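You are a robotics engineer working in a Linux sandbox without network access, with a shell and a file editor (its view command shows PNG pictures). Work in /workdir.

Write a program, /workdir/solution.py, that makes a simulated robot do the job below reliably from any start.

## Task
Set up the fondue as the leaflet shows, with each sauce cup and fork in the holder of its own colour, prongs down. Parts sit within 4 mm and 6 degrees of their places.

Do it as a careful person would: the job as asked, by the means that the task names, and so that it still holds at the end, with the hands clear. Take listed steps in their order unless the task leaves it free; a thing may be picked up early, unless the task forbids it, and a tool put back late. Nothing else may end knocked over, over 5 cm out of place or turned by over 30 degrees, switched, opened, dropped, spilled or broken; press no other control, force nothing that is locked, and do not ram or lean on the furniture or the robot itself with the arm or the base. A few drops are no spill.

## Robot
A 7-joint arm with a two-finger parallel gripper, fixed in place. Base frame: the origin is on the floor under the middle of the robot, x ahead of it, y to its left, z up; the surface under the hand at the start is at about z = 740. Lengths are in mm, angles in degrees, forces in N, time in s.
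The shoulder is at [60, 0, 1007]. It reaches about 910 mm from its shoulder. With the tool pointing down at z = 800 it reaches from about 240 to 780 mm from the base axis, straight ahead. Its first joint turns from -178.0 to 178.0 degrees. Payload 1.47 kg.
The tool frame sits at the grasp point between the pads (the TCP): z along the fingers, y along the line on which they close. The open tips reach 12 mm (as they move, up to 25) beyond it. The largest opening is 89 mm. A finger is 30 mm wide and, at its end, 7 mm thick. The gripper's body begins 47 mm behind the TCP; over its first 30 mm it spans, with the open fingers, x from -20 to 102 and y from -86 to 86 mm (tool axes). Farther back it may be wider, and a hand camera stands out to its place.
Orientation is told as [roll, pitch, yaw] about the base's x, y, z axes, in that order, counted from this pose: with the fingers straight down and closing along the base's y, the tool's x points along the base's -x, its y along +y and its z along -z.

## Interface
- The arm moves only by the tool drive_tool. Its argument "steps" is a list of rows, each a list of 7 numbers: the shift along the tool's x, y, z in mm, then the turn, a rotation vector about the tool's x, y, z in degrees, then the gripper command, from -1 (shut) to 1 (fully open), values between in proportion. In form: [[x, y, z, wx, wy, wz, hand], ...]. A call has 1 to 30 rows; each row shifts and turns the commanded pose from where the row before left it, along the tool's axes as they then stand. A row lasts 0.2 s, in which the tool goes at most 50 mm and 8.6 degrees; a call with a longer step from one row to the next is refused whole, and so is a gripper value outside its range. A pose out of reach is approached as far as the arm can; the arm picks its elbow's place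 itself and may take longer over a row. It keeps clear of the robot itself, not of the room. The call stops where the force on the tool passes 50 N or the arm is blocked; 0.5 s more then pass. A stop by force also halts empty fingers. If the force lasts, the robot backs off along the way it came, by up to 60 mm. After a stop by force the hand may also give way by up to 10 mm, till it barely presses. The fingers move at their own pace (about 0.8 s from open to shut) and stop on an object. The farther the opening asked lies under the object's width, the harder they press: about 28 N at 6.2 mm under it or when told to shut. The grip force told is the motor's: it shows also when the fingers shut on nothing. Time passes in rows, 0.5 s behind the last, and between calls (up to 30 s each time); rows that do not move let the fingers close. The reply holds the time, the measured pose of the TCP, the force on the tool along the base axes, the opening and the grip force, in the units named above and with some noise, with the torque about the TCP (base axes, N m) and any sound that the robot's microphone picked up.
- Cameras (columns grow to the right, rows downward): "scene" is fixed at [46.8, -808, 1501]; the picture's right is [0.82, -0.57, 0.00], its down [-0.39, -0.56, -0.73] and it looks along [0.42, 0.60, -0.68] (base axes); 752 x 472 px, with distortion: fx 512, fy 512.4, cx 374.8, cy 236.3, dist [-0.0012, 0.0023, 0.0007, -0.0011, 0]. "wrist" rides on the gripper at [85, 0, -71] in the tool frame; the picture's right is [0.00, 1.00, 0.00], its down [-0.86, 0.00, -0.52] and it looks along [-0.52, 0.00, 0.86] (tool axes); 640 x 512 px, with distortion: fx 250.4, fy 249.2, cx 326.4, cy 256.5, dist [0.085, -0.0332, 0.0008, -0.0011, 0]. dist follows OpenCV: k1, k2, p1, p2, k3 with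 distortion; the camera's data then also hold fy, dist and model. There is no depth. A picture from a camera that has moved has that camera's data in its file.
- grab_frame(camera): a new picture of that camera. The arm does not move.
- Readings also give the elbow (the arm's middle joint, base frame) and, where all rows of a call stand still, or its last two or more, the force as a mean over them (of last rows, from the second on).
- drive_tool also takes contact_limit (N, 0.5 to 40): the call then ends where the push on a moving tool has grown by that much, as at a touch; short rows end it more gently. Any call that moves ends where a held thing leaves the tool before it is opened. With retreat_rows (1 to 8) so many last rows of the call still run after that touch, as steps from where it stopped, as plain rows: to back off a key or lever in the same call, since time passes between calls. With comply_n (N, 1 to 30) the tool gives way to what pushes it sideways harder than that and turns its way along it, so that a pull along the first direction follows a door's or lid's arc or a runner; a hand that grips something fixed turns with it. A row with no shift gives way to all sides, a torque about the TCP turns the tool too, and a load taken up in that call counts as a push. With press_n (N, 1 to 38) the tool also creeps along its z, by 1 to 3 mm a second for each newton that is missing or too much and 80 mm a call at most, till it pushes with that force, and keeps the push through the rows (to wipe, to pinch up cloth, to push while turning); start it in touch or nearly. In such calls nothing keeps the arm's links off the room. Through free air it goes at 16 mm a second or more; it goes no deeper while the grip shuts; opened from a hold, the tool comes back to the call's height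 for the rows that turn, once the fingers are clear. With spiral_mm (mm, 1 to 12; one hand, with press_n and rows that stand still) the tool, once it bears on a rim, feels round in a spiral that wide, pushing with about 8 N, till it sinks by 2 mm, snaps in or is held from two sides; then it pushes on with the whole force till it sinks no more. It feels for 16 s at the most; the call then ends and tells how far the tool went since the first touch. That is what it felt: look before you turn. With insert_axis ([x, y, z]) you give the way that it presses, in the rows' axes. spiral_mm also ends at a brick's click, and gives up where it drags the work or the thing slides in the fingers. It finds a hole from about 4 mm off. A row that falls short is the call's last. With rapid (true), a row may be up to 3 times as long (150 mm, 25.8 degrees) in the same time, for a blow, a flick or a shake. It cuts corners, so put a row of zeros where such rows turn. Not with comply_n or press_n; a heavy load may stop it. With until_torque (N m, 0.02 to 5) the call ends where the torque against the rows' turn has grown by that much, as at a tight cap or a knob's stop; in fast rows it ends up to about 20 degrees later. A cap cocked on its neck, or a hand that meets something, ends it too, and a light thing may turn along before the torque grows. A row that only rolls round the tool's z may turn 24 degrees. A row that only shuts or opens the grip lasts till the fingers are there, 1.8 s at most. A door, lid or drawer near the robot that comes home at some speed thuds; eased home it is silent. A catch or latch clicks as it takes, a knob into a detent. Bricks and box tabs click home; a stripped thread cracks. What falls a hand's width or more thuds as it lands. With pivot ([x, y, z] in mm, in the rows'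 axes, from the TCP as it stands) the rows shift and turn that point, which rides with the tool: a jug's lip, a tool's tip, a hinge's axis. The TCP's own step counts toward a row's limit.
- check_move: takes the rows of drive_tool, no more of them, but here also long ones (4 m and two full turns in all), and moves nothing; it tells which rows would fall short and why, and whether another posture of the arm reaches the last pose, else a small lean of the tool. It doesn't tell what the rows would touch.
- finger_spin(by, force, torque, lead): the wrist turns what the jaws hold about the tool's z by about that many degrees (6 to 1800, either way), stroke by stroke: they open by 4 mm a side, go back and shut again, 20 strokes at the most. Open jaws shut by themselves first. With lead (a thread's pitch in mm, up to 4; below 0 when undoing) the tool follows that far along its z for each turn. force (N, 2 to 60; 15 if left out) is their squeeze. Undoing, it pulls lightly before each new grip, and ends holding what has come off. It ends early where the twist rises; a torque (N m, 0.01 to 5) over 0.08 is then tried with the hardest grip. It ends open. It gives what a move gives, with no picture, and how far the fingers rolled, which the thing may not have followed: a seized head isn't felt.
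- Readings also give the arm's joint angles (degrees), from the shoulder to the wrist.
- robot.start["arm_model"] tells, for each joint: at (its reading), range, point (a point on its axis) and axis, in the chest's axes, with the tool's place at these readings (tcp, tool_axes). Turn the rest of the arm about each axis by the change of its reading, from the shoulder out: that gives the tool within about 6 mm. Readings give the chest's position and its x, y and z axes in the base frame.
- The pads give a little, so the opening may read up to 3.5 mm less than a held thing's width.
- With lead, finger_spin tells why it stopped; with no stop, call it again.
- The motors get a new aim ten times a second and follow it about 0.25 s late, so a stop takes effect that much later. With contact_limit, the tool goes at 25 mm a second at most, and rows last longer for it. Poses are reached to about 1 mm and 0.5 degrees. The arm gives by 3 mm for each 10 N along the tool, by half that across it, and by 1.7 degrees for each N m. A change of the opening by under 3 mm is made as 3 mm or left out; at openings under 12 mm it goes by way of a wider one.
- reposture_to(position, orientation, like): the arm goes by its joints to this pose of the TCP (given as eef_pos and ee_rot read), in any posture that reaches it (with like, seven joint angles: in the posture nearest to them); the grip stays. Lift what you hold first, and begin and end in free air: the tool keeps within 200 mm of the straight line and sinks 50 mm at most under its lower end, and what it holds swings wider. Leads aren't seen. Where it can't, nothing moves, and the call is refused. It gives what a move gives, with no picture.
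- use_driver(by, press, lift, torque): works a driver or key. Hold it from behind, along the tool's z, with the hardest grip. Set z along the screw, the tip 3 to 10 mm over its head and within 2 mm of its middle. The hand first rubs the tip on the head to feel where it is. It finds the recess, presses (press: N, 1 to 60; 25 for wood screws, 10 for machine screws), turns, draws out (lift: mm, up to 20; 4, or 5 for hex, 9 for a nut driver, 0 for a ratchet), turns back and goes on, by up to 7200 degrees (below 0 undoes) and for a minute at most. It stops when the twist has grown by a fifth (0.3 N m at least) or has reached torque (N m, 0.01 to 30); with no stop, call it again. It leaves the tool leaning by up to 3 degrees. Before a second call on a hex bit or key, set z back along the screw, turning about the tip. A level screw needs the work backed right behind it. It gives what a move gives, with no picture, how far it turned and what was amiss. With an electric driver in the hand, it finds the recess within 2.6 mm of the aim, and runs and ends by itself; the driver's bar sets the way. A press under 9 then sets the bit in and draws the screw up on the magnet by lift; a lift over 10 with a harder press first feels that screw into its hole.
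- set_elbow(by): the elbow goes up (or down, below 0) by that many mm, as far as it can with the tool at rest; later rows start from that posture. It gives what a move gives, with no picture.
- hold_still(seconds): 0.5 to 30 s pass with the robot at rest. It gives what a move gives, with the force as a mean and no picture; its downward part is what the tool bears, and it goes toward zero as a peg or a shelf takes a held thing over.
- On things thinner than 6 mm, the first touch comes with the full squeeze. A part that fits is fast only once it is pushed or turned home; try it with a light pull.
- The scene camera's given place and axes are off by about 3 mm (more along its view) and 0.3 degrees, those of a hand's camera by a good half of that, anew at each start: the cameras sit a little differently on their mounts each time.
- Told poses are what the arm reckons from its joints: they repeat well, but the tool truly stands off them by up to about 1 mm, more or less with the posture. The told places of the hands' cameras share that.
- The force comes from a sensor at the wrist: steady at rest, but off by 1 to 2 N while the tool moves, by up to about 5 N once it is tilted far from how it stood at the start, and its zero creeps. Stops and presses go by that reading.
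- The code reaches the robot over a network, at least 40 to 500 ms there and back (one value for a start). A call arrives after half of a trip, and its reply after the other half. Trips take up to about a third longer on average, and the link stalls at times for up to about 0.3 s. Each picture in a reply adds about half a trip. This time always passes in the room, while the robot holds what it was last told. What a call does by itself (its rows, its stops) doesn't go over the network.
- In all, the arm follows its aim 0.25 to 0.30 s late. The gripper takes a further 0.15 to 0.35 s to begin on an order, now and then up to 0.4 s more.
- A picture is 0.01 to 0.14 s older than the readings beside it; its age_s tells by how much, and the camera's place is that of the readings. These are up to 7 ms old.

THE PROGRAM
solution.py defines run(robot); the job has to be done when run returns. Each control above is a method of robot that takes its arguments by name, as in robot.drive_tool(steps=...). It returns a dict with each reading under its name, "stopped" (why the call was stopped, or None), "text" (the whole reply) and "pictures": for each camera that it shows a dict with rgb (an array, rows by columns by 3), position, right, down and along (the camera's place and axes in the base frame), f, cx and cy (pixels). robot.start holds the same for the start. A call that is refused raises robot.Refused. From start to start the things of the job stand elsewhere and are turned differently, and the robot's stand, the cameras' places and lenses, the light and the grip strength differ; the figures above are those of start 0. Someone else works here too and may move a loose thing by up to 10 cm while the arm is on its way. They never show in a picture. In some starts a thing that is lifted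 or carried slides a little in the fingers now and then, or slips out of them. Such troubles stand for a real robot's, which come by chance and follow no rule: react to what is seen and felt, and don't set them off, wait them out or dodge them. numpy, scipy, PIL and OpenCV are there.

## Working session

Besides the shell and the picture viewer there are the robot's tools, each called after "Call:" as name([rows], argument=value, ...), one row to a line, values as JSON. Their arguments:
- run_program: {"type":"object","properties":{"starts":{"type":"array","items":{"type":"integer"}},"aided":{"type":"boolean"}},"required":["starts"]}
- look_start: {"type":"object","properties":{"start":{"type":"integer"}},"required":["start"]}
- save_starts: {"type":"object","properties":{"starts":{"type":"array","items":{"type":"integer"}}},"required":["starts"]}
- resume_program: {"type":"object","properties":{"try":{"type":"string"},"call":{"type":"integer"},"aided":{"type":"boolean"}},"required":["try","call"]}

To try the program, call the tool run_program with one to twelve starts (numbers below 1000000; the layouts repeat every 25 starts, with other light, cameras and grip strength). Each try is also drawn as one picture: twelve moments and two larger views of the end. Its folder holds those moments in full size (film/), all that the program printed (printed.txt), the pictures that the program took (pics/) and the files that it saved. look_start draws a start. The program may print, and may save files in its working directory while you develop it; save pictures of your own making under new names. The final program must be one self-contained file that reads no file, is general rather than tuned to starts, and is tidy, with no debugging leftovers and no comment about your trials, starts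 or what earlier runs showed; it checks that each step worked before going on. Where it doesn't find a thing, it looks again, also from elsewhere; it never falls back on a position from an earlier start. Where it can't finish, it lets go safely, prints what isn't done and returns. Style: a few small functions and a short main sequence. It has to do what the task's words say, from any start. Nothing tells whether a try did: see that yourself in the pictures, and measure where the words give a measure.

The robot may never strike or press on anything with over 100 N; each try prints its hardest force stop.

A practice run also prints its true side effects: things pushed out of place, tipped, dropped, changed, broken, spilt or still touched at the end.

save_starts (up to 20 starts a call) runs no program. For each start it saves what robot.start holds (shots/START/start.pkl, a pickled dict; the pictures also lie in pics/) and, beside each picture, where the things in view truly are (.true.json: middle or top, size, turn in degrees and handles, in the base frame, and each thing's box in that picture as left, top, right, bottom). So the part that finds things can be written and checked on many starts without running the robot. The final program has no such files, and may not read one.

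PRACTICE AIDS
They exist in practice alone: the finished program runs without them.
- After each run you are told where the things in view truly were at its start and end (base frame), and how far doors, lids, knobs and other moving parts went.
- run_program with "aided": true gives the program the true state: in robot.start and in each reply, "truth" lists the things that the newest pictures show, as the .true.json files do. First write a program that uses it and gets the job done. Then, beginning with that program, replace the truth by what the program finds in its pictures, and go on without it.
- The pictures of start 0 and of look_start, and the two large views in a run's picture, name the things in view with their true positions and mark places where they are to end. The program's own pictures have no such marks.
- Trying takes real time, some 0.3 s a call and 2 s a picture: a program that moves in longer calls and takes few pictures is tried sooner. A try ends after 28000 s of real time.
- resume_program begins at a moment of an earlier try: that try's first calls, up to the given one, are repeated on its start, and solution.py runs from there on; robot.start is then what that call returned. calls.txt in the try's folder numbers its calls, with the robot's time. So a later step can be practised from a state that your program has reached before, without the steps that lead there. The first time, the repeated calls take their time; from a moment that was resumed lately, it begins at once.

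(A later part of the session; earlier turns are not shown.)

```bash
cd /workdir && cat src/f_plan.py src/g_job.py src/dbg.py
```

```text
# ---------------------------------------------------------------- planning

CLEARANCE = 22
LIFTS = (0, 20, 40, 65, 95, 130, 170, 220, 280)
BALL = np.vstack([circle(-55 * np.cos(angle), 55 * np.sin(angle), count=12) for angle in (0.4, 0.9, 1.4)])


def hand_points(opening):
    half = np.vstack([lattice(*(np.linspace(a, b, int((b - a) / 9) + 2) for a, b in box)) for box in hand_boxes(opening)])
    return np.r_[half, half * [1, -1, 1]]


def body_points(chain, joints, hand):
    """The underside of the forearm and the wrist, and the given points of the hand, at these joint angles."""
    tool, pivots, _ = chain.forward(joints)
    spine = [pivots[3], pivots[5], *put(tool, [[0, 0, -247], [0, 0, -190]])]
    middles = np.vstack([np.linspace(a, b, count) for a, b, count in zip(spine, spine[1:], (14, 4, 3))])
    return np.r_[(middles[:, None] + BALL).reshape(-1, 3), put(tool, hand)]


def best_turn(bench, ground, part, pose, grip):
    """Of the poses that are alike for the part, the one with most room and ease for this grip, and its cost."""
    chain, hand, options = bench.arm.chain, hand_points(part.width + 22), []
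    for angle in range(0, 360, part.period):
        turned = pose @ turn(z=angle)
        tool = turned @ grip
        crowded = [ground.rise(put(tool, hand), margin) > 0 for margin in (4, 8, 14, 24)]
        if not crowded[0]:
            twist = abs(wrap(bearing(tool[:3, 1]) - bearing(tool[:3, 3]) + 90))
            options.append((np.dot(crowded, [0, 2, 1, 0.3]) + (twist / 150) ** 2 + (1 + tool[2, 2]) * 3, turned))
    best = np.inf, None
    for cost, turned in sorted(options, key=lambda option: option[0]):
        joints = chain.posture(turned @ grip) if cost < best[0] else None
        if joints is not None and ground.rise(body_points(chain, joints, hand[:0]), 14) < 0:
            tiers = ((250, 0), (170, 0.2), (130, 0.6), (70, 1.5))
            cost += next((more for lift, more in tiers if chain.solve(shift(z=lift) @ turned @ grip, joints) is not None), np.inf)
            best = (cost, turned) if cost < best[0] else best
    return best


def choose_grip(bench, part):
    """The grip that suits both the part as it stands and its seat."""
    ground, plans = bench.ground(without=part), []
    for rank, grip in enumerate(part.grips):
        penalty = 1.5 * rank / len(part.grips)
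        if all(penalty < plan[0] for plan in plans):
            taking, turned = best_turn(bench, ground, part, part.pose, grip)
            if turned is not None:
                placing = best_turn(bench, ground, part, bench.slab.pose @ part.seat, grip)[0]
                plans.append((penalty + taking + placing, turned, grip))
    cost, turned, grip = min(plans, key=lambda plan: plan[0], default=(np.inf, None, None))
    log("  plan", part.name, cost, [round(float(p[0]), 1) for p in plans])  # DBG
    if cost == np.inf:
        raise Trouble(f"there is no room to grip the {part.name}")
    part.pose = turned
    return grip


def outfit(bench):
    """Points of the hand and of what it holds, in the tool's frame."""
    hand = hand_points(bench.arm.opening)
    return hand if bench.held is None else np.r_[hand, put(inv(bench.grip), bench.held.shape.bulk)]


def above(bench, ground, tool):
    """The tool pose, raised till the hand and its load are clear of everything."""
    return shift(z=max(0, ground.rise(put(tool, outfit(bench)), 16) + CLEARANCE + 2)) @ tool


def route(bench, ground, goal, clearance):
    """The least lifts at both ends with which the arm swings freely to the goal, and its posture there; or None."""
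    chain, hand, ends = bench.arm.chain, outfit(bench), []
    for pose, joints in ((bench.arm.aim, bench.arm.joints), (goal, chain.posture(goal))):
        raised = [(lift, chain.solve(shift(z=lift) @ pose, joints) if lift else joints) for lift in LIFTS if joints is not None]
        ends.append([end for end in raised if end[1] is not None])
    for (up, first), (down, last) in sorted(product(*ends), key=lambda pair: pair[0][0] + pair[1][0]):
        way = np.linspace(first, last, int(abs(last - first) @ [0.5, 0.5, 0.3, 0.4, 0.2, 0.2, 0.1]) + 2)
        if all(ground.rise(body_points(chain, joints, hand), 16) < 4 - clearance for joints in way):
            return up, down, last
    return None


def swing(bench, ground, goal):
    """Takes the hand over everything to the goal; tells whether there was a free way."""
    arm = bench.arm
    for clearance in (CLEARANCE, 60, 110):
        way = route(bench, ground, goal, clearance)
        log("  swing", goal[:3, 3], way and way[:2], way and way[2].round())  # DBG
        if way is None:
            break
        up, down, joints = way
        try:
            if not (arm.lift(up) and arm.swing(shift(z=down) @ goal, joints) and arm.lift(-down)):
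                raise Trouble("the arm was stopped on its way")
            return True
        except bench.robot.Refused:
            log("  REFUSED")  # DBG
            continue
    return False


def rise_clear(bench, ground):
    if not bench.arm.lift(above(bench, ground, bench.arm.aim)[2, 3] - bench.arm.aim[2, 3]):
        raise Trouble("the arm was stopped as it rose")


def travel(bench, tool):
    """Takes the hand to just above the tool pose, if need be by way of drawn-back poses or high ones near the robot."""
    ground = bench.ground(without=bench.held)
    rise_clear(bench, ground)
    ends = [bench.arm.aim, above(bench, ground, tool)]
    drawn = [above(bench, ground, end @ shift(z=-130)) for end in ends]
    high = [turn(z=bearing(end[:3, 3])) @ shift(430, 0, 1200) @ turn(z=180) @ DOWN for end in ends]
    stops = [ends[1], drawn[1], high[1], high[0], drawn[0]]
    while stops:
        reached = next((index for index, stop in enumerate(stops) if swing(bench, ground, stop)), None)
        if reached is None:
            raise Trouble("there is no free way for the arm")
        stops = stops[:reached]


# ---------------------------------------------------------------- finding things

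SURE = 0.24
# Camera stations: place in the slab's frame, heading and tilt of the hand.
OVER_SLAB = [(10, 70, 270, 270, 15), (70, 0, 270, 180, 15), (10, -70, 270, 90, 15)]
OVER_TABLE = [(40, 200, 370, 110, 15), (80, 330, 370, 200, 15), (20, -260, 370, 250, 15), (70, -350, 370, 170, 15)]


def look_from(bench, frame, x, y, z, heading, tilt):
    """A view from a station given in a frame, or from as near to it as the arm reaches."""
    tool = frame @ shift(x, y, z) @ turn(z=heading) @ turn(y=tilt) @ DOWN @ shift(*-bench.optics.place[:3, 3])
    for _ in range(15):
        if bench.arm.chain.posture(tool) is not None:
            break
        tool = shift(*polar(20 * np.sign(500 - np.hypot(*tool[:2, 3])), bearing(tool[:3, 3]))) @ tool
    travel(bench, tool)
    return bench.look()


def look_around(bench, point, height=300):
    """Views of a point of the table from the robot's side and from both flanks."""
    frame = shift(*point[:2], TABLE) @ turn(z=bearing(point))
    for station in ((0, 0, height, 180, 18), (-30, 80, height, 250, 15), (-30, -80, height, 110, 15)):
        yield look_from(bench, frame, *station)


def spot(bench, thing, views, middle, reach):
    """Searches the views for the thing and notes its pose; tells whether it was found."""
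    taken = [put(other.pose, other.shape.middle()) for other in bench.known(without=thing)]
    for view in views:
        view.hide(bench.bulk(without=thing), -6)
    rest = shift(z=TABLE) @ (np.eye(4) if thing.rest is None else thing.rest)
    pose, score = search(thing.shape, views, rest, middle, reach, taken)
    log("  spot", thing.name, len(views), reach, score, ERR(thing, pose))  # DBG
    if score > SURE:
        thing.pose = pose
    return score > SURE


def find(bench, thing, middle):
    """Looks for the thing near a point, and then all over the table."""
    bench.arm.set_opening(89)
    views = []
    for view in look_around(bench, middle):
        views.append(view)
        if spot(bench, thing, views, middle, 160):
            return
    for station in OVER_TABLE * (bench.slab.pose is not None):
        views.append(look_from(bench, bench.slab.pose @ shift(-40, 0, 20), *station))
    if not spot(bench, thing, views, middle, 900):
        raise Trouble(f"the {thing.name} is nowhere to be seen")


def find_slab(bench):
    """Finds the slab, and takes the camera's colour cast from it; gives the views used."""
    scene = bench.robot.start["pictures"]["scene"]
    middle = np.array(scene["position"]) + np.array(scene["along"]) * (TABLE - scene["position"][2]) / scene["along"][2]
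    bench.arm.lift(max(0, 1060 - bench.arm.pose[2, 3]))
    views = []
    for aside in (0, 25, -25):
        views.append(look_from(bench, shift(z=TABLE) @ turn(z=bearing(middle) + aside), 560, 0, 400, 180, 18))
        if spot(bench, bench.slab, views, middle, 500):
            stone = np.median(views[-1].image[views[-1].spots(put(bench.slab.pose, circle(SLAB_TOP, 88, count=60)))[0]], 0)
            bench.optics.balance = stone.mean() / stone
            for view in views:
                view.maps = {}
            return views
    raise Trouble("the slab is nowhere to be seen")


def survey(bench):
    """Finds everything on the table, and how the camera truly sits on the hand."""
    slab, (leaflet, bowl) = bench.slab, bench.others
    views = find_slab(bench)
    views += [look_from(bench, slab.pose, *station) for station in OVER_TABLE]
    if not spot(bench, leaflet, views, slab.pose[:3, 3], 600):
        find(bench, leaflet, put(slab.pose, [150, 0, 0]))
    close = [views[0]] + [look_from(bench, slab.pose, *station) for station in OVER_SLAB]
    views += close[1:]
    close[0].free = close[0].hand
    slab.pose, a = fit(slab.shape, close, slab.pose, (*FLAT, 1.5, 1.5, 2.5, 0.2, 0.2, 0.2), reaches=(6, 4, 3, 2, 2, 1.5))
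    log("SLAB", a, ERR(slab, slab.pose), bench.optics.error[:3, 3], rotvec(bench.optics.error))  # DBG
    for thing in 2 * [*sorted(bench.parts, key=lambda part: -len(part.shape.bulk)), bowl]:
        if thing.pose is None:
            spot(bench, thing, views, slab.pose[:3, 3], 750)
    for part in bench.parts:
        if part.pose is None:
            find(bench, part, slab.pose[:3, 3])
        if part.mount is not None:
            bench.fixed = np.r_[bench.fixed, put(part.pose, part.mount)]


def refit(bench, thing, view, spread, frame=None):
    """The thing's pose near the noted one in a view, or None if it does not show there."""
    view.hide(bench.bulk(without=thing))
    pose, score = settle(thing.shape, [view], thing.pose, np.array(spread), frame)
    log("  refit", thing.name, score, "moved", (pose - thing.pose)[:3, 3], rotvec(pose @ inv(thing.pose)), ERR(thing, pose))  # DBG
    DRAW(view, thing, pose)  # DBG
    return pose if score > 0.15 else None


# ---------------------------------------------------------------- the steps

FEELING = [(0, 0), *(polar(1.6, angle) for angle in (0, 180, 60, 240, 120, 300)),
           *(polar(3.3, angle) for angle in range(0, 360, 45))]


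def approach(bench, part):
    """Brings the open hand over the part, as last seen from there; gives the grip."""
    for _ in range(5):
        grip = choose_grip(bench, part)
        planned = part.pose
        bench.arm.set_opening(part.width + 22)
        travel(bench, planned @ grip)
        view = bench.look()
        pose = refit(bench, part, view, (3, 3, 0.7, 0, 0, 3 if part.period > 15 or part.rest is not None else 0))
        if pose is None:
            find(bench, part, put(planned, part.shape.middle()))
            continue
        part.pose = pose
        if gap(planned @ grip, pose @ grip) < 6:
            return grip
    raise Trouble(f"the {part.name} does not stay in sight")


def pick(bench, part):
    arm = bench.arm
    grip = approach(bench, part)
    tool = part.pose @ grip
    arm.slide(shift(z=arm.aim[2, 3] - tool[2, 3]) @ tool)
    if not arm.slide(tool, 5, contact_limit=5):
        raise Trouble(f"the fingers met something beside the {part.name}")
    arm.set_opening(0)
    bench.held, bench.grip, part.seated = part, inv(part.pose) @ arm.pose, False
    check_hold(bench)


def check_hold(bench):
    if abs(bench.arm.opening - bench.held.width) > 3:
        raise Trouble(f"the {bench.held.name} is not in the fingers")


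def measure(bench):
    """Sees how the held part lies in the fingers, and where the slab is."""
    part, view = bench.held, bench.look()
    part.pose = view.tool @ inv(bench.grip)
    thin = part.width == 12 or part.width == 11.5
    spread = (1.5, 0.5, 3, 0.3, 0.3, 0.3) if thin else (2.5, 0.7, 3.5, 1.5, 3, 1.5)
    pose = refit(bench, part, view, spread, view.tool @ shift(z=12))
    if pose is not None:
        part.pose, bench.grip = pose, inv(pose) @ view.tool
    pose = refit(bench, bench.slab, view, (1.5, 1.5, 0.7, 0, 0, 0.4))
    if pose is not None:
        bench.move_slab(pose)


def insert(bench, part):
    """Carries the held part to its seat and feels it in."""
    arm = bench.arm
    seat = best_turn(bench, bench.ground(without=part), part, bench.slab.pose @ part.seat, bench.grip)[1]
    if seat is None:
        raise Trouble(f"there is no room to set the {part.name} down")
    seat = inv(bench.slab.pose) @ seat
    travel(bench, bench.slab.pose @ seat @ bench.grip)
    for count, offset in enumerate(FEELING):
        check_hold(bench)
        if count % 4 < 2:
            measure(bench)
        tool = shift(*offset) @ bench.slab.pose @ seat @ bench.grip
        arm.slide(shift(z=arm.aim[2, 3] - tool[2, 3]) @ tool)
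        touched = not arm.slide(shift(z=-5) @ tool, 3, contact_limit=4)
        log("  feel", part.name, count, touched, arm.pose[:3, 3] - tool[:3, 3])  # DBG
        if arm.pose[2, 3] - tool[2, 3] < 2.5:
            check_hold(bench)
            return
        arm.lift(7)
    raise Trouble(f"the {part.name} does not go into its seat")


def release(bench):
    """Opens the fingers and takes the hand up, clear of everything."""
    arm, part = bench.arm, bench.held
    part.pose, bench.held = arm.pose @ inv(bench.grip), None
    arm.set_opening(part.width + 18)
    rise_clear(bench, bench.ground())


def confirm(bench, part):
    pose = refit(bench, part, bench.look(), (1.5, 1.5, 1.5, 1.5, 1.5, 1))
    if pose is None:
        log("  UNSEEN", part.name)  # DBG
    else:
        part.pose = pose
    seat = bench.slab.pose @ part.seat
    log("  confirm", part.name, put(part.pose, part.shape.middle()) - put(seat, part.shape.middle()), lean(part.pose), "TRUE", SEATERR(bench, part))  # DBG
    part.seated = True


def install(bench, part):
    """Puts one part into its seat, starting over where something goes wrong."""
    for _ in range(4):
        log("PART", part.name)  # DBG
        try:
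            pick(bench, part)
            insert(bench, part)
            release(bench)
            confirm(bench, part)
            return
        except (Trouble, bench.robot.Refused) as trouble:
            print(f"{part.name}: {trouble}")
            log("TROUBLE", trouble)  # DBG
            if bench.held is not None:
                if abs(bench.arm.opening - part.width) < 3:
                    bench.arm.slide(shift(z=-200) @ bench.arm.aim, 4, contact_limit=4)
                release(bench)
                bench.arm.slide(shift(z=1) @ bench.arm.aim)
                log("DROP", part.name, _true(part, part.pose[:3, 3]) if bench.look() else 0, "from", part.pose[:3, 3])  # DBG
                try:  # DBG
                    find(bench, part, put(part.pose, part.shape.middle()))
                except Trouble:  # DBG
                    log("LOST", part.name, _true(part, part.pose[:3, 3]))  # DBG
                    part.pose = None  # DBG
                    return  # DBG


def run(robot):
    bench = Bench(robot)
    survey(bench)
    for part in bench.parts:
        install(bench, part)
    look_from(bench, bench.slab.pose, 0, 0, 420, 180, 18)
    for part in bench.parts: log("END", part.name, SEATERR(bench, part))  # DBG
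np.set_printoptions(precision=1, suppress=True, linewidth=200)
_LOG = open("log.txt", "w")
_TRUTH = []
_N = [0]
def log(*a):
    print(*[round(float(x), 2) if isinstance(x, (float, np.floating)) else x for x in a], file=_LOG, flush=True)
def SOUND(reply):
    return " ".join(l for l in reply.get("text", "").split("\n") if "sound" in l.lower() or "thud" in l)[:80]
def TRUTH(reply):
    _N[0] += 1
    _TRUTH[:] = reply.get("truth", [])
    log("  look", _N[0])
def _true(thing, c):
    T = [t for t in _TRUTH if thing.name in t["name"]]
    return min(T, key=lambda t: np.linalg.norm(c - t["centre"])) if T else None
def _centre(thing, pose):
    h = {"slab": 88, "burner cup": 17.6, "fuel tin": 32.5, "burner crown": 17, "iron leg": 105, "pot ring": 16, "fondue pot": 74, "splash guard": 32}.get(thing.name, 220 if "fork" in thing.name else 36)
    return put(pose, [0, 0, h / 2])
def _off(thing, pose):
    c = _centre(thing, pose); t = _true(thing, c)
    if t is None: return None, None
    e = np.array(t["centre"], float)
    if "ring" in thing.name: e[:2] -= polar(10.5, t["yaw"] + 90)
    return c - e, t
def ERR(thing, pose):
    d, t = _off(thing, pose)
    return "" if t is None else f"err {d} tilt {lean(pose):.1f}/{t['tilt']}"
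def SEATERR(bench, part):
    d, t = _off(part, bench.slab.pose @ part.seat)
    return "" if t is None else f"{-d} tilt {t['tilt']} yaw {wrap(t['yaw'] - bearing(bench.slab.pose[:3, 0])):.0f}"
def DRAW(view, thing, pose):
    import pickle
    with open("fits.pkl", "ab") as f:
        pickle.dump((_N[0], thing.name, pose, view.optics.error, view.optics.balance, view.told), f)
```

```bash
cd /workdir && cat t4.py dv.py dev.py summ.py inh.py mkexp.sh
```

```text
from dev import *
import dev
LEAF={1:(259,19,6),3:(274,-81,-3),5:(242,-2,5),6:(203,-26,-1),10:(275,-49,-4),11:(271,25,-4),14:(261,-28,3),17:(296,-90,-4),18:(270,25,-3),19:(267,8,7),21:(236,-11,-1),23:(304,-109,-3)}
class FakeArm(Arm):
    def follow(s,poses,**o):
        s.aim=s.pose=poses[-1]; q=s.chain.solve(s.pose,s.joints)
        if q is None: s.notes.append('IKFAIL')
        else: s.joints=q
        s.opening=max((s.grip+1)*44.5,s.w); return True
    def swing(s,goal,q): s.aim=s.pose=goal; s.joints=q; s.notes.append(int(goal[2,3])); return True
def world(n):
    class R: start=pickle.load(open(f'shots/{n}/start.pkl','rb')); Refused=KeyError
    b=Bench(R); b.arm=FakeArm(R); b.arm.notes=[]; b.arm.w=0; T=truth(n)
    S=b.slab.pose=shift(*T[0]['centre'][:2],740)@turn(z=T[0]['yaw']+90)
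    u,v,a=LEAF.get(n,(235,-20,0) if n not in (4,8) else (250,-90,0)); b.others[0].pose=S@shift(u,v)@turn(z=a)
    used=set(); F={t['name']:t for t in T if 'fork' in t['name']}
    for p in b.parts:
        if 'fork' in p.name:
            c0,c1=[np.array(F[k+' fondue fork']['centre']) for k in('blue','yellow')]; c=c0+(c1-c0)*['blue','yellow','red','green'].index(p.name.split()[0])
            p.pose=shift(*c)@turn(z=F['blue fondue fork']['yaw']+90)@shift(x=110)@turn(y=-90)
        else:
            i=next(i for i,t in enumerate(T) if t['name']==p.name and i not in used); used.add(i); t=T[i]
            p.pose=shift(*t['centre'][:2],t['foot_top_z'][0])@turn(z=t['yaw']+90*('pot' not in p.name or 'ring' in p.name))@shift(x=-10.5*('ring' in p.name))
        if p.mount is not None: b.fixed=np.r_[b.fixed,put(p.pose,p.mount)]
    return b
def job(n):
    b=world(n); a=b.arm; out=f'{n}:'; t0=time.time(); b.look=lambda:None
    try:
        for st in OVER_TABLE+OVER_SLAB: look_from(b,b.slab.pose,*st)
    except Trouble as e: out+=' SURVEY '+str(e)
    for p in b.parts:
        a.notes=[]
        try:
            g=choose_grip(b,p); a.w=0; a.set_opening(p.width+22); travel(b,p.pose@g); a.slide(p.pose@g); a.w=p.width; a.set_opening(0); b.held,b.grip=p,g
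            c1=best_turn(b,b.ground(p),p,p.pose,g)[0]
            c2,seat=best_turn(b,b.ground(p),p,b.slab.pose@p.seat,g); travel(b,seat@g); a.slide(seat@g); release(b)
            k=[i for i,x in enumerate(p.grips) if x is g][0]
            if k>1 or c1>1.5+('fork' in p.name) or c2>1.5+2*('fork' in p.name) or len(a.notes)!=2 or a.notes[-1]>1200 or (len(sys.argv)>1): out+=f' {p.name[:3]}{p.name[-2:]} g{k} {c1:.1f} {c2:.1f} {a.notes};'
        except Trouble as e: out+=f' !!{p.name[:9]} {str(e)[9:20]};'; b.held=None
        p.pose=b.slab.pose@p.seat
    return out+f' t={time.time()-t0:.0f}'
if __name__=='__main__':
    from multiprocessing import Pool
    cv2.setNumThreads(0)
    for r in Pool(2).imap(job,[int(x) for x in sys.argv[1:]] or range(25)): print(r,flush=True)
from dev import *
def run_views(d):
    """look number -> picture file"""
    fs=sorted(glob.glob(f'runs/{d}/pics/*_wrist.png'))
    return fs
def fits(d):
    out=[]
    with open(f'runs/{d}/fits.pkl','rb') as f:
        while True:
            try: out.append(pickle.load(f))
            except EOFError: return out
def view_of(d,n,opening):
    F=[f for f in fits(d) if f[0]<=n][-1]
    o=optics_for(d); o.error,o.balance=F[3],F[4]
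    return View(load(run_views(d)[n]),o,opening)
def bright(im,g=1.3): return np.clip(255*(im/255*g)**0.8,0,255).astype(np.uint8)
RUNS1=['014_start200','014_start201']+[f'020_start20{i}' for i in range(2,8)]
def in_hand(d,name):
    F=fits(d); return [f for f,g in zip(F,F[1:]) if name in f[1] and g[1]=='slab' and g[0]==f[0]]
import glob, json, pickle, time, sys, os
for f in ('a_base','b_shapes','c_arm','d_vision','e_bench','f_plan','g_job'): exec(compile(open(f'/workdir/src/{f}.py').read(),f,'exec'))
from geo import load
from mont import mont
np.set_printoptions(precision=2,suppress=True,linewidth=200)
def log(*a): pass
SOUND=TRUTH=ERR=DRAW=SEATERR=log
def truth(n): return json.load(open(f'/workdir/shots/{n%25}/pics/000_scene.true.json'))['things']
def optics_for(d):
    o=Optics.__new__(Optics); o.place=np.eye(4); o.place[:3,3]=85,0,-71; o.place[:3,:3]=np.array([[0,1,0],[-.8571,0,-.5152],[-.5152,0,.8571]]).T
    o.error,o.balance=np.eye(4),np.ones(3); return o
def overlay(view,items,crop=None,sc=2,gain=1.3,mask=False):
    im=np.clip(255*(view.lens['rgb'][:,:,::-1]/255*gain)**0.8,0,255).astype(np.uint8)
    if mask: im[cv2.Canny((view.free<4999).astype(np.uint8)*255,50,100)>0]=(0,0,255)
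    o=np.zeros(2); size=(640*sc,512*sc)
    if crop is not None: o=view.pixels(np.array(crop[0],float))[0]-crop[1]; size=(2*crop[1]*sc,)*2
    im=cv2.warpAffine(im,np.array([[sc,0,-sc*o[0]],[0,sc,-sc*o[1]]]),tuple(map(int,size)),flags=cv2.INTER_CUBIC)
    for shape,pose in items:
        P=put(pose,shape.outline((inv(pose)@view.pose())[:3,3])[0]); P=P[view.spots(P)[1]]
        for q in view.pixels(P)[0]: cv2.circle(im,tuple(np.round((q-o)*sc*16).astype(int).tolist()),20,(255,255,0),-1,cv2.LINE_AA,4)
    return im
import sys,glob,re
# short account of the unusual lines in the logs of a run number
for d in sorted(glob.glob(f'runs/{sys.argv[1]}_*')):
    L=open(d+'/log.txt').read().split('\n'); print('==',d); part=''
    for i,l in enumerate(L):
        if l.startswith('PART'): part=l[5:]
        s=None
        if re.match('TROUBLE|DROP|LOST|  REFUSED|NOTE',l): s=l
        elif l.startswith('  feel') and not re.search(r' 0 True',l): s=l
        elif l.startswith('  spot') and part: s=l
        elif l.startswith('   read') and ('left the' in l or 'thud' in l or 'sound' in l.lower()): s=l
        elif l.startswith('  refit') and part:
            m=re.search(r'moved \[(.*?)\] \[(.*?)\]( err \[(.*?)\])?',l); f=lambda t:max(abs(float(x)) for x in t.split())
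            if (m.group(4) and f(m.group(4))>2.9) or (f(m.group(1))>2.5 and 'fork' not in l): s=l
        elif l.startswith('END') and '[' in l:
            m=re.search(r'\[(.*?)\]',l)
            if max(abs(float(x)) for x in m.group(1).split())>(7.5 if 'fork' in l else 2.5): s=l
        if s: print(i,part[:12],'|',re.sub(' +',' ',s)[:170])
import sys,glob,re,numpy as np,collections
np.set_printoptions(precision=1,suppress=True,linewidth=200)
R=collections.defaultdict(list)
for d in sorted(sum((glob.glob(f'runs/{a}_*') for a in sys.argv[1:]),[])):
    L=[l for l in open(d+'/log.txt').read().split('\n') if not l.startswith(('   read','  look','  swing'))]
    for i,l in enumerate(L[:-2]):
        m=re.search(r'refit (.*?) (-?[\d.]+) moved \[(.*?)\] \[(.*?)\] err \[(.*?)\] tilt (.*)/(.*)',l)
        if not m: continue
        f=lambda t:np.array([float(x) for x in t.split()])
        n=m.group(1).split()[-1] if 'burner' not in m.group(1) else m.group(1)
        kind='hand' if 'refit slab' in L[i+1] and n!='slab' else 'slab' if n=='slab' else 'conf' if ('confirm' in L[i+1] or 'UNSEEN' in L[i+1]) else 'pick'
        if kind=='hand' and ' 0 ' not in L[i+2][-40:]: pass
        R[kind,n].append(np.r_[float(m.group(2)),f(m.group(5)),f(m.group(5))-f(m.group(3)),float(m.group(6)),float(m.group(7))])
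for k in sorted(R):
    a=np.array(R[k]); a=a[abs(a[:,1:4]).max(1)<20]
    print(k,len(a),'score',np.percentile(a[:,0],[0,10,50]).round(2).tolist(),'err sd',a[:,1:4].std(0),'mean',a[:,1:4].mean(0),'max',abs(a[:,1:4]).max(0),'prior sd',a[:,4:7].std(0),'max',abs(a[:,4:7]).max(0), 'tilts',sorted(a[:,8].astype(int).tolist())[-4:] if k[0]=='hand' else '')
#!/bin/bash
# builds solution.py from the sources with another run()
cd /workdir; cat src/a_base.py src/dbg.py src/[b-h]_*.py $1 > solution.py; python3 -m py_compile solution.py
```

View /workdir/start0/pics/000_scene.png

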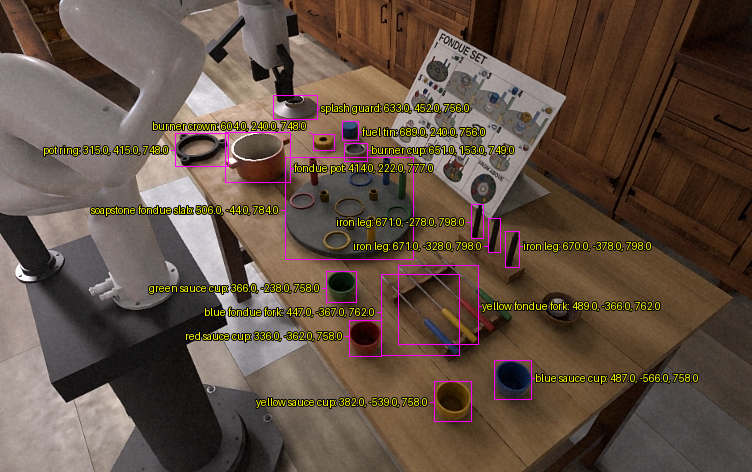

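```bash
cd /workdir && python3 inh.py 014 020 && grep -h -B1 REFUSED runs/0{14,20}_*/log.txt | grep swing | wc -l && grep -h "refit slab" runs/020_*/log.txt | awk '{print $3}' | sort -n | head -20 | tr '\n' ' '; ls runs | tr '\n' ' '
```

```text
('conf', 'burner crown') 8 score [0.44, 0.44, 0.46] err sd [0.7 0.6 0.4] mean [0.2 0.1 1.1] max [1.4 0.9 2.1] prior sd [0.6 0.3 0.3] max [1.2 0.8 1.7] tilts 
('conf', 'burner cup') 8 score [0.0, -0.0, -0.0] err sd [0.9 0.9 0.3] mean [ 0.2  0.2 -0.2] max [1.8 1.3 0.6] prior sd [0.6 0.7 0.6] max [1.3 1.2 2.1] tilts 
('conf', 'cup') 32 score [0.29, 0.3, 0.38] err sd [0.7 0.8 0.3] mean [0.4 0.1 0.8] max [1.8 1.7 1.3] prior sd [0.6 0.6 0.8] max [1.6 1.7 3. ] tilts 
('conf', 'fork') 13 score [0.21, 0.26, 0.32] err sd [0.6 2.4 0.8] mean [-0.5  0.   0.9] max [1.3 4.5 1.8] prior sd [1.1 1.1 0.4] max [2.6 2.8 1. ] tilts 
('conf', 'guard') 8 score [0.17, 0.2, 0.27] err sd [0.4 0.6 0.5] mean [-0.1  0.2  0.6] max [0.6 1.1 1.2] prior sd [0.5 0.7 0.7] max [1.4 1.2 2.3] tilts 
('conf', 'leg') 24 score [0.03, 0.06, 0.15] err sd [1.1 0.9 0.9] mean [ 0.3 -0.   0.6] max [2.8 2.1 3.3] prior sd [1.  0.8 0.8] max [3.3 1.7 3.4] tilts 
('conf', 'pot') 8 score [0.23, 0.23, 0.24] err sd [0.6 0.7 0.4] mean [ 0.  -0.1  0.4] max [1.2 1.7 1. ] prior sd [1.2 0.8 0.7] max [2.9 1.9 2. ] tilts 
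('conf', 'ring') 8 score [0.13, 0.14, 0.2] err sd [0.7 0.7 0.5] mean [-0.1  0.1 -0.2] max [1.4 1.2 0.9] prior sd [0.7 0.7 0.4] max [1.4 1.2 0.7] tilts 
('conf', 'tin') 8 score [0.34, 0.35, 0.38] err sd [0.6 0.8 0.4] mean [0.8 0.2 0.5] max [1.8 1.5 1. ] prior sd [0.5 0.5 0.7] max [0.9 0.8 1.4] tilts 
('hand', 'burner crown') 8 score [0.42, 0.43, 0.44] err sd [0.7 0.7 0.2] mean [ 0.3 -0.   0.6] max [1.3 1.4 0.8] prior sd [0.9 0.8 0.3] max [1.6 1.8 0.9] tilts [0, 0, 0, 0]
('hand', 'burner cup') 8 score [0.04, 0.05, 0.1] err sd [0.5 0.7 0.3] mean [0.2 0.  0.2] max [0.8 1.2 0.5] prior sd [1.  0.9 0.4] max [2.1 1.7 1. ] tilts [0, 0, 0, 0]
('hand', 'cup') 34 score [0.15, 0.17, 0.21] err sd [0.7 0.8 0.4] mean [0.1 0.1 0.6] max [1.7 2.  1.3] prior sd [0.7 0.9 1. ] max [2.  2.1 6.4] tilts [0, 0, 0, 2]
('hand', 'fork') 15 score [0.22, 0.26, 0.29] err sd [0.6 1.3 0.6] mean [-0.1  0.2  0.3] max [1.2 2.4 1.6] prior sd [0.7 0.9 0.7] max [1.5 2.2 2. ] tilts [0, 0, 6, 6]
('hand', 'guard') 8 score [0.2, 0.22, 0.29] err sd [0.7 0.7 0.7] mean [0.1 0.1 0.6] max [1.3 1.2 2.2] prior sd [1.  0.9 0.6] max [1.9 2.2 1.2] tilts [0, 0, 0, 0]
('hand', 'leg') 28 score [0.07, 0.1, 0.13] err sd [1.  0.9 1.3] mean [-0.1 -0.   0.4] max [3.8 2.1 3.3] prior sd [0.9 1.  0.7] max [1.7 2.9 2.5] tilts [0, 1, 1, 1]
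('hand', 'pot') 8 score [0.15, 0.16, 0.18] err sd [1.  0.8 0.4] mean [ 0.6 -0.4  0.2] max [2.3 1.9 0.8] prior sd [1.1 0.9 1.3] max [1.9 2.5 5.2] tilts [2, 2, 2, 2]
('hand', 'ring') 8 score [0.21, 0.22, 0.24] err sd [0.7 0.7 0.3] mean [0.1 0.1 0.1] max [1.1 1.4 0.5] prior sd [1.  1.1 0.3] max [2.4 1.8 1.1] tilts [1, 1, 1, 1]
('hand', 'tin') 8 score [0.22, 0.25, 0.28] err sd [0.4 0.6 0.6] mean [ 0.3 -0.1  0.9] max [0.8 1.2 1.6] prior sd [0.7 1.  0.3] max [2.  1.8 0.9] tilts [0, 0, 0, 0]
('pick', 'burner crown') 8 score [0.43, 0.44, 0.46] err sd [0.9 0.7 0.1] mean [0.2 0.3 0.8] max [1.6 1.2 1. ] prior sd [1.  0.7 0. ] max [1.9 2.  0.5] tilts 
('pick', 'burner cup') 8 score [0.37, 0.37, 0.44] err sd [1.  0.9 0.3] mean [ 0.1 -0.  -0.1] max [1.6 2.  0.4] prior sd [1. 1. 0.] max [1.8 2.1 0.2] tilts 
('pick', 'cup') 33 score [0.31, 0.32, 0.35] err sd [0.6 0.8 0.2] mean [ 0.3 -0.   0.6] max [1.3 2.1 1. ] prior sd [0.9 1.  0. ] max [1.8 2.9 0. ] tilts 
('pick', 'fork') 23 score [0.24, 0.26, 0.3] err sd [0.5 0.7 0.1] mean [ 0.  -0.1  0.3] max [1.  2.3 0.6] prior sd [1.1 0.9 0. ] max [2.9 2.3 0.1] tilts 
('pick', 'guard') 8 score [0.38, 0.39, 0.43] err sd [1.1 0.7 0.3] mean [0.  0.2 0.4] max [2.  1.4 0.9] prior sd [1.1 0.9 0. ] max [2.  1.5 0. ] tilts 
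('pick', 'leg') 24 score [0.34, 0.35, 0.39] err sd [0.6 0.8 0.1] mean [-0.   0.1  0.5] max [1.3 2.1 0.8] prior sd [0.6 1.1 0. ] max [1.4 2.6 0.5] tilts 
('pick', 'pot') 8 score [0.27, 0.28, 0.29] err sd [0.5 0.4 0.1] mean [0.3 0.2 0.2] max [1.  0.8 0.4] prior sd [0.6 0.8 0. ] max [1.4 1.4 0. ] tilts 
('pick', 'ring') 8 score [0.24, 0.27, 0.32] err sd [1.  0.8 0.1] mean [-0.  0.  0.] max [2.  1.1 0.2] prior sd [1.1 0.9 0. ] max [2.2 1.5 0. ] tilts 
('pick', 'tin') 9 score [0.37, 0.39, 0.45] err sd [0.8 0.7 0.1] mean [0.3 0.2 0.3] max [1.7 1.2 0.5] prior sd [0.8 0.8 0. ] max [1.9 1.7 0.3] tilts 
('slab', 'slab') 144 score [0.0, 0.06, 0.15] err sd [0.9 1.  0.3] mean [0.1 0.1 0.2] max [3.  2.2 0.9] prior sd [0.9 1.  0.4] max [3.  1.8 0.9] tilts 
15
0.0 0.01 0.02 0.02 0.04 0.04 0.04 0.05 0.05 0.05 0.05 0.06 0.07 0.07 0.07 0.07 0.08 0.08 0.09 0.09 002_start1 004_start0 005_start0 006_start0 007_start104 007_start108 008_start101 008_start103 008_start105 008_start106 008_start110 008_start111 008_start114 008_start117 008_start118 008_start119 008_start121 008_start123 009_start0 010_start0 011_start0 012_start0 013_start0 014_start200 014_start201 015_start200 016_start201 017_start201 018_start201 019_start201 020_start202 020_start203 020_start204 020_start205 020_start206 020_start207 
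```

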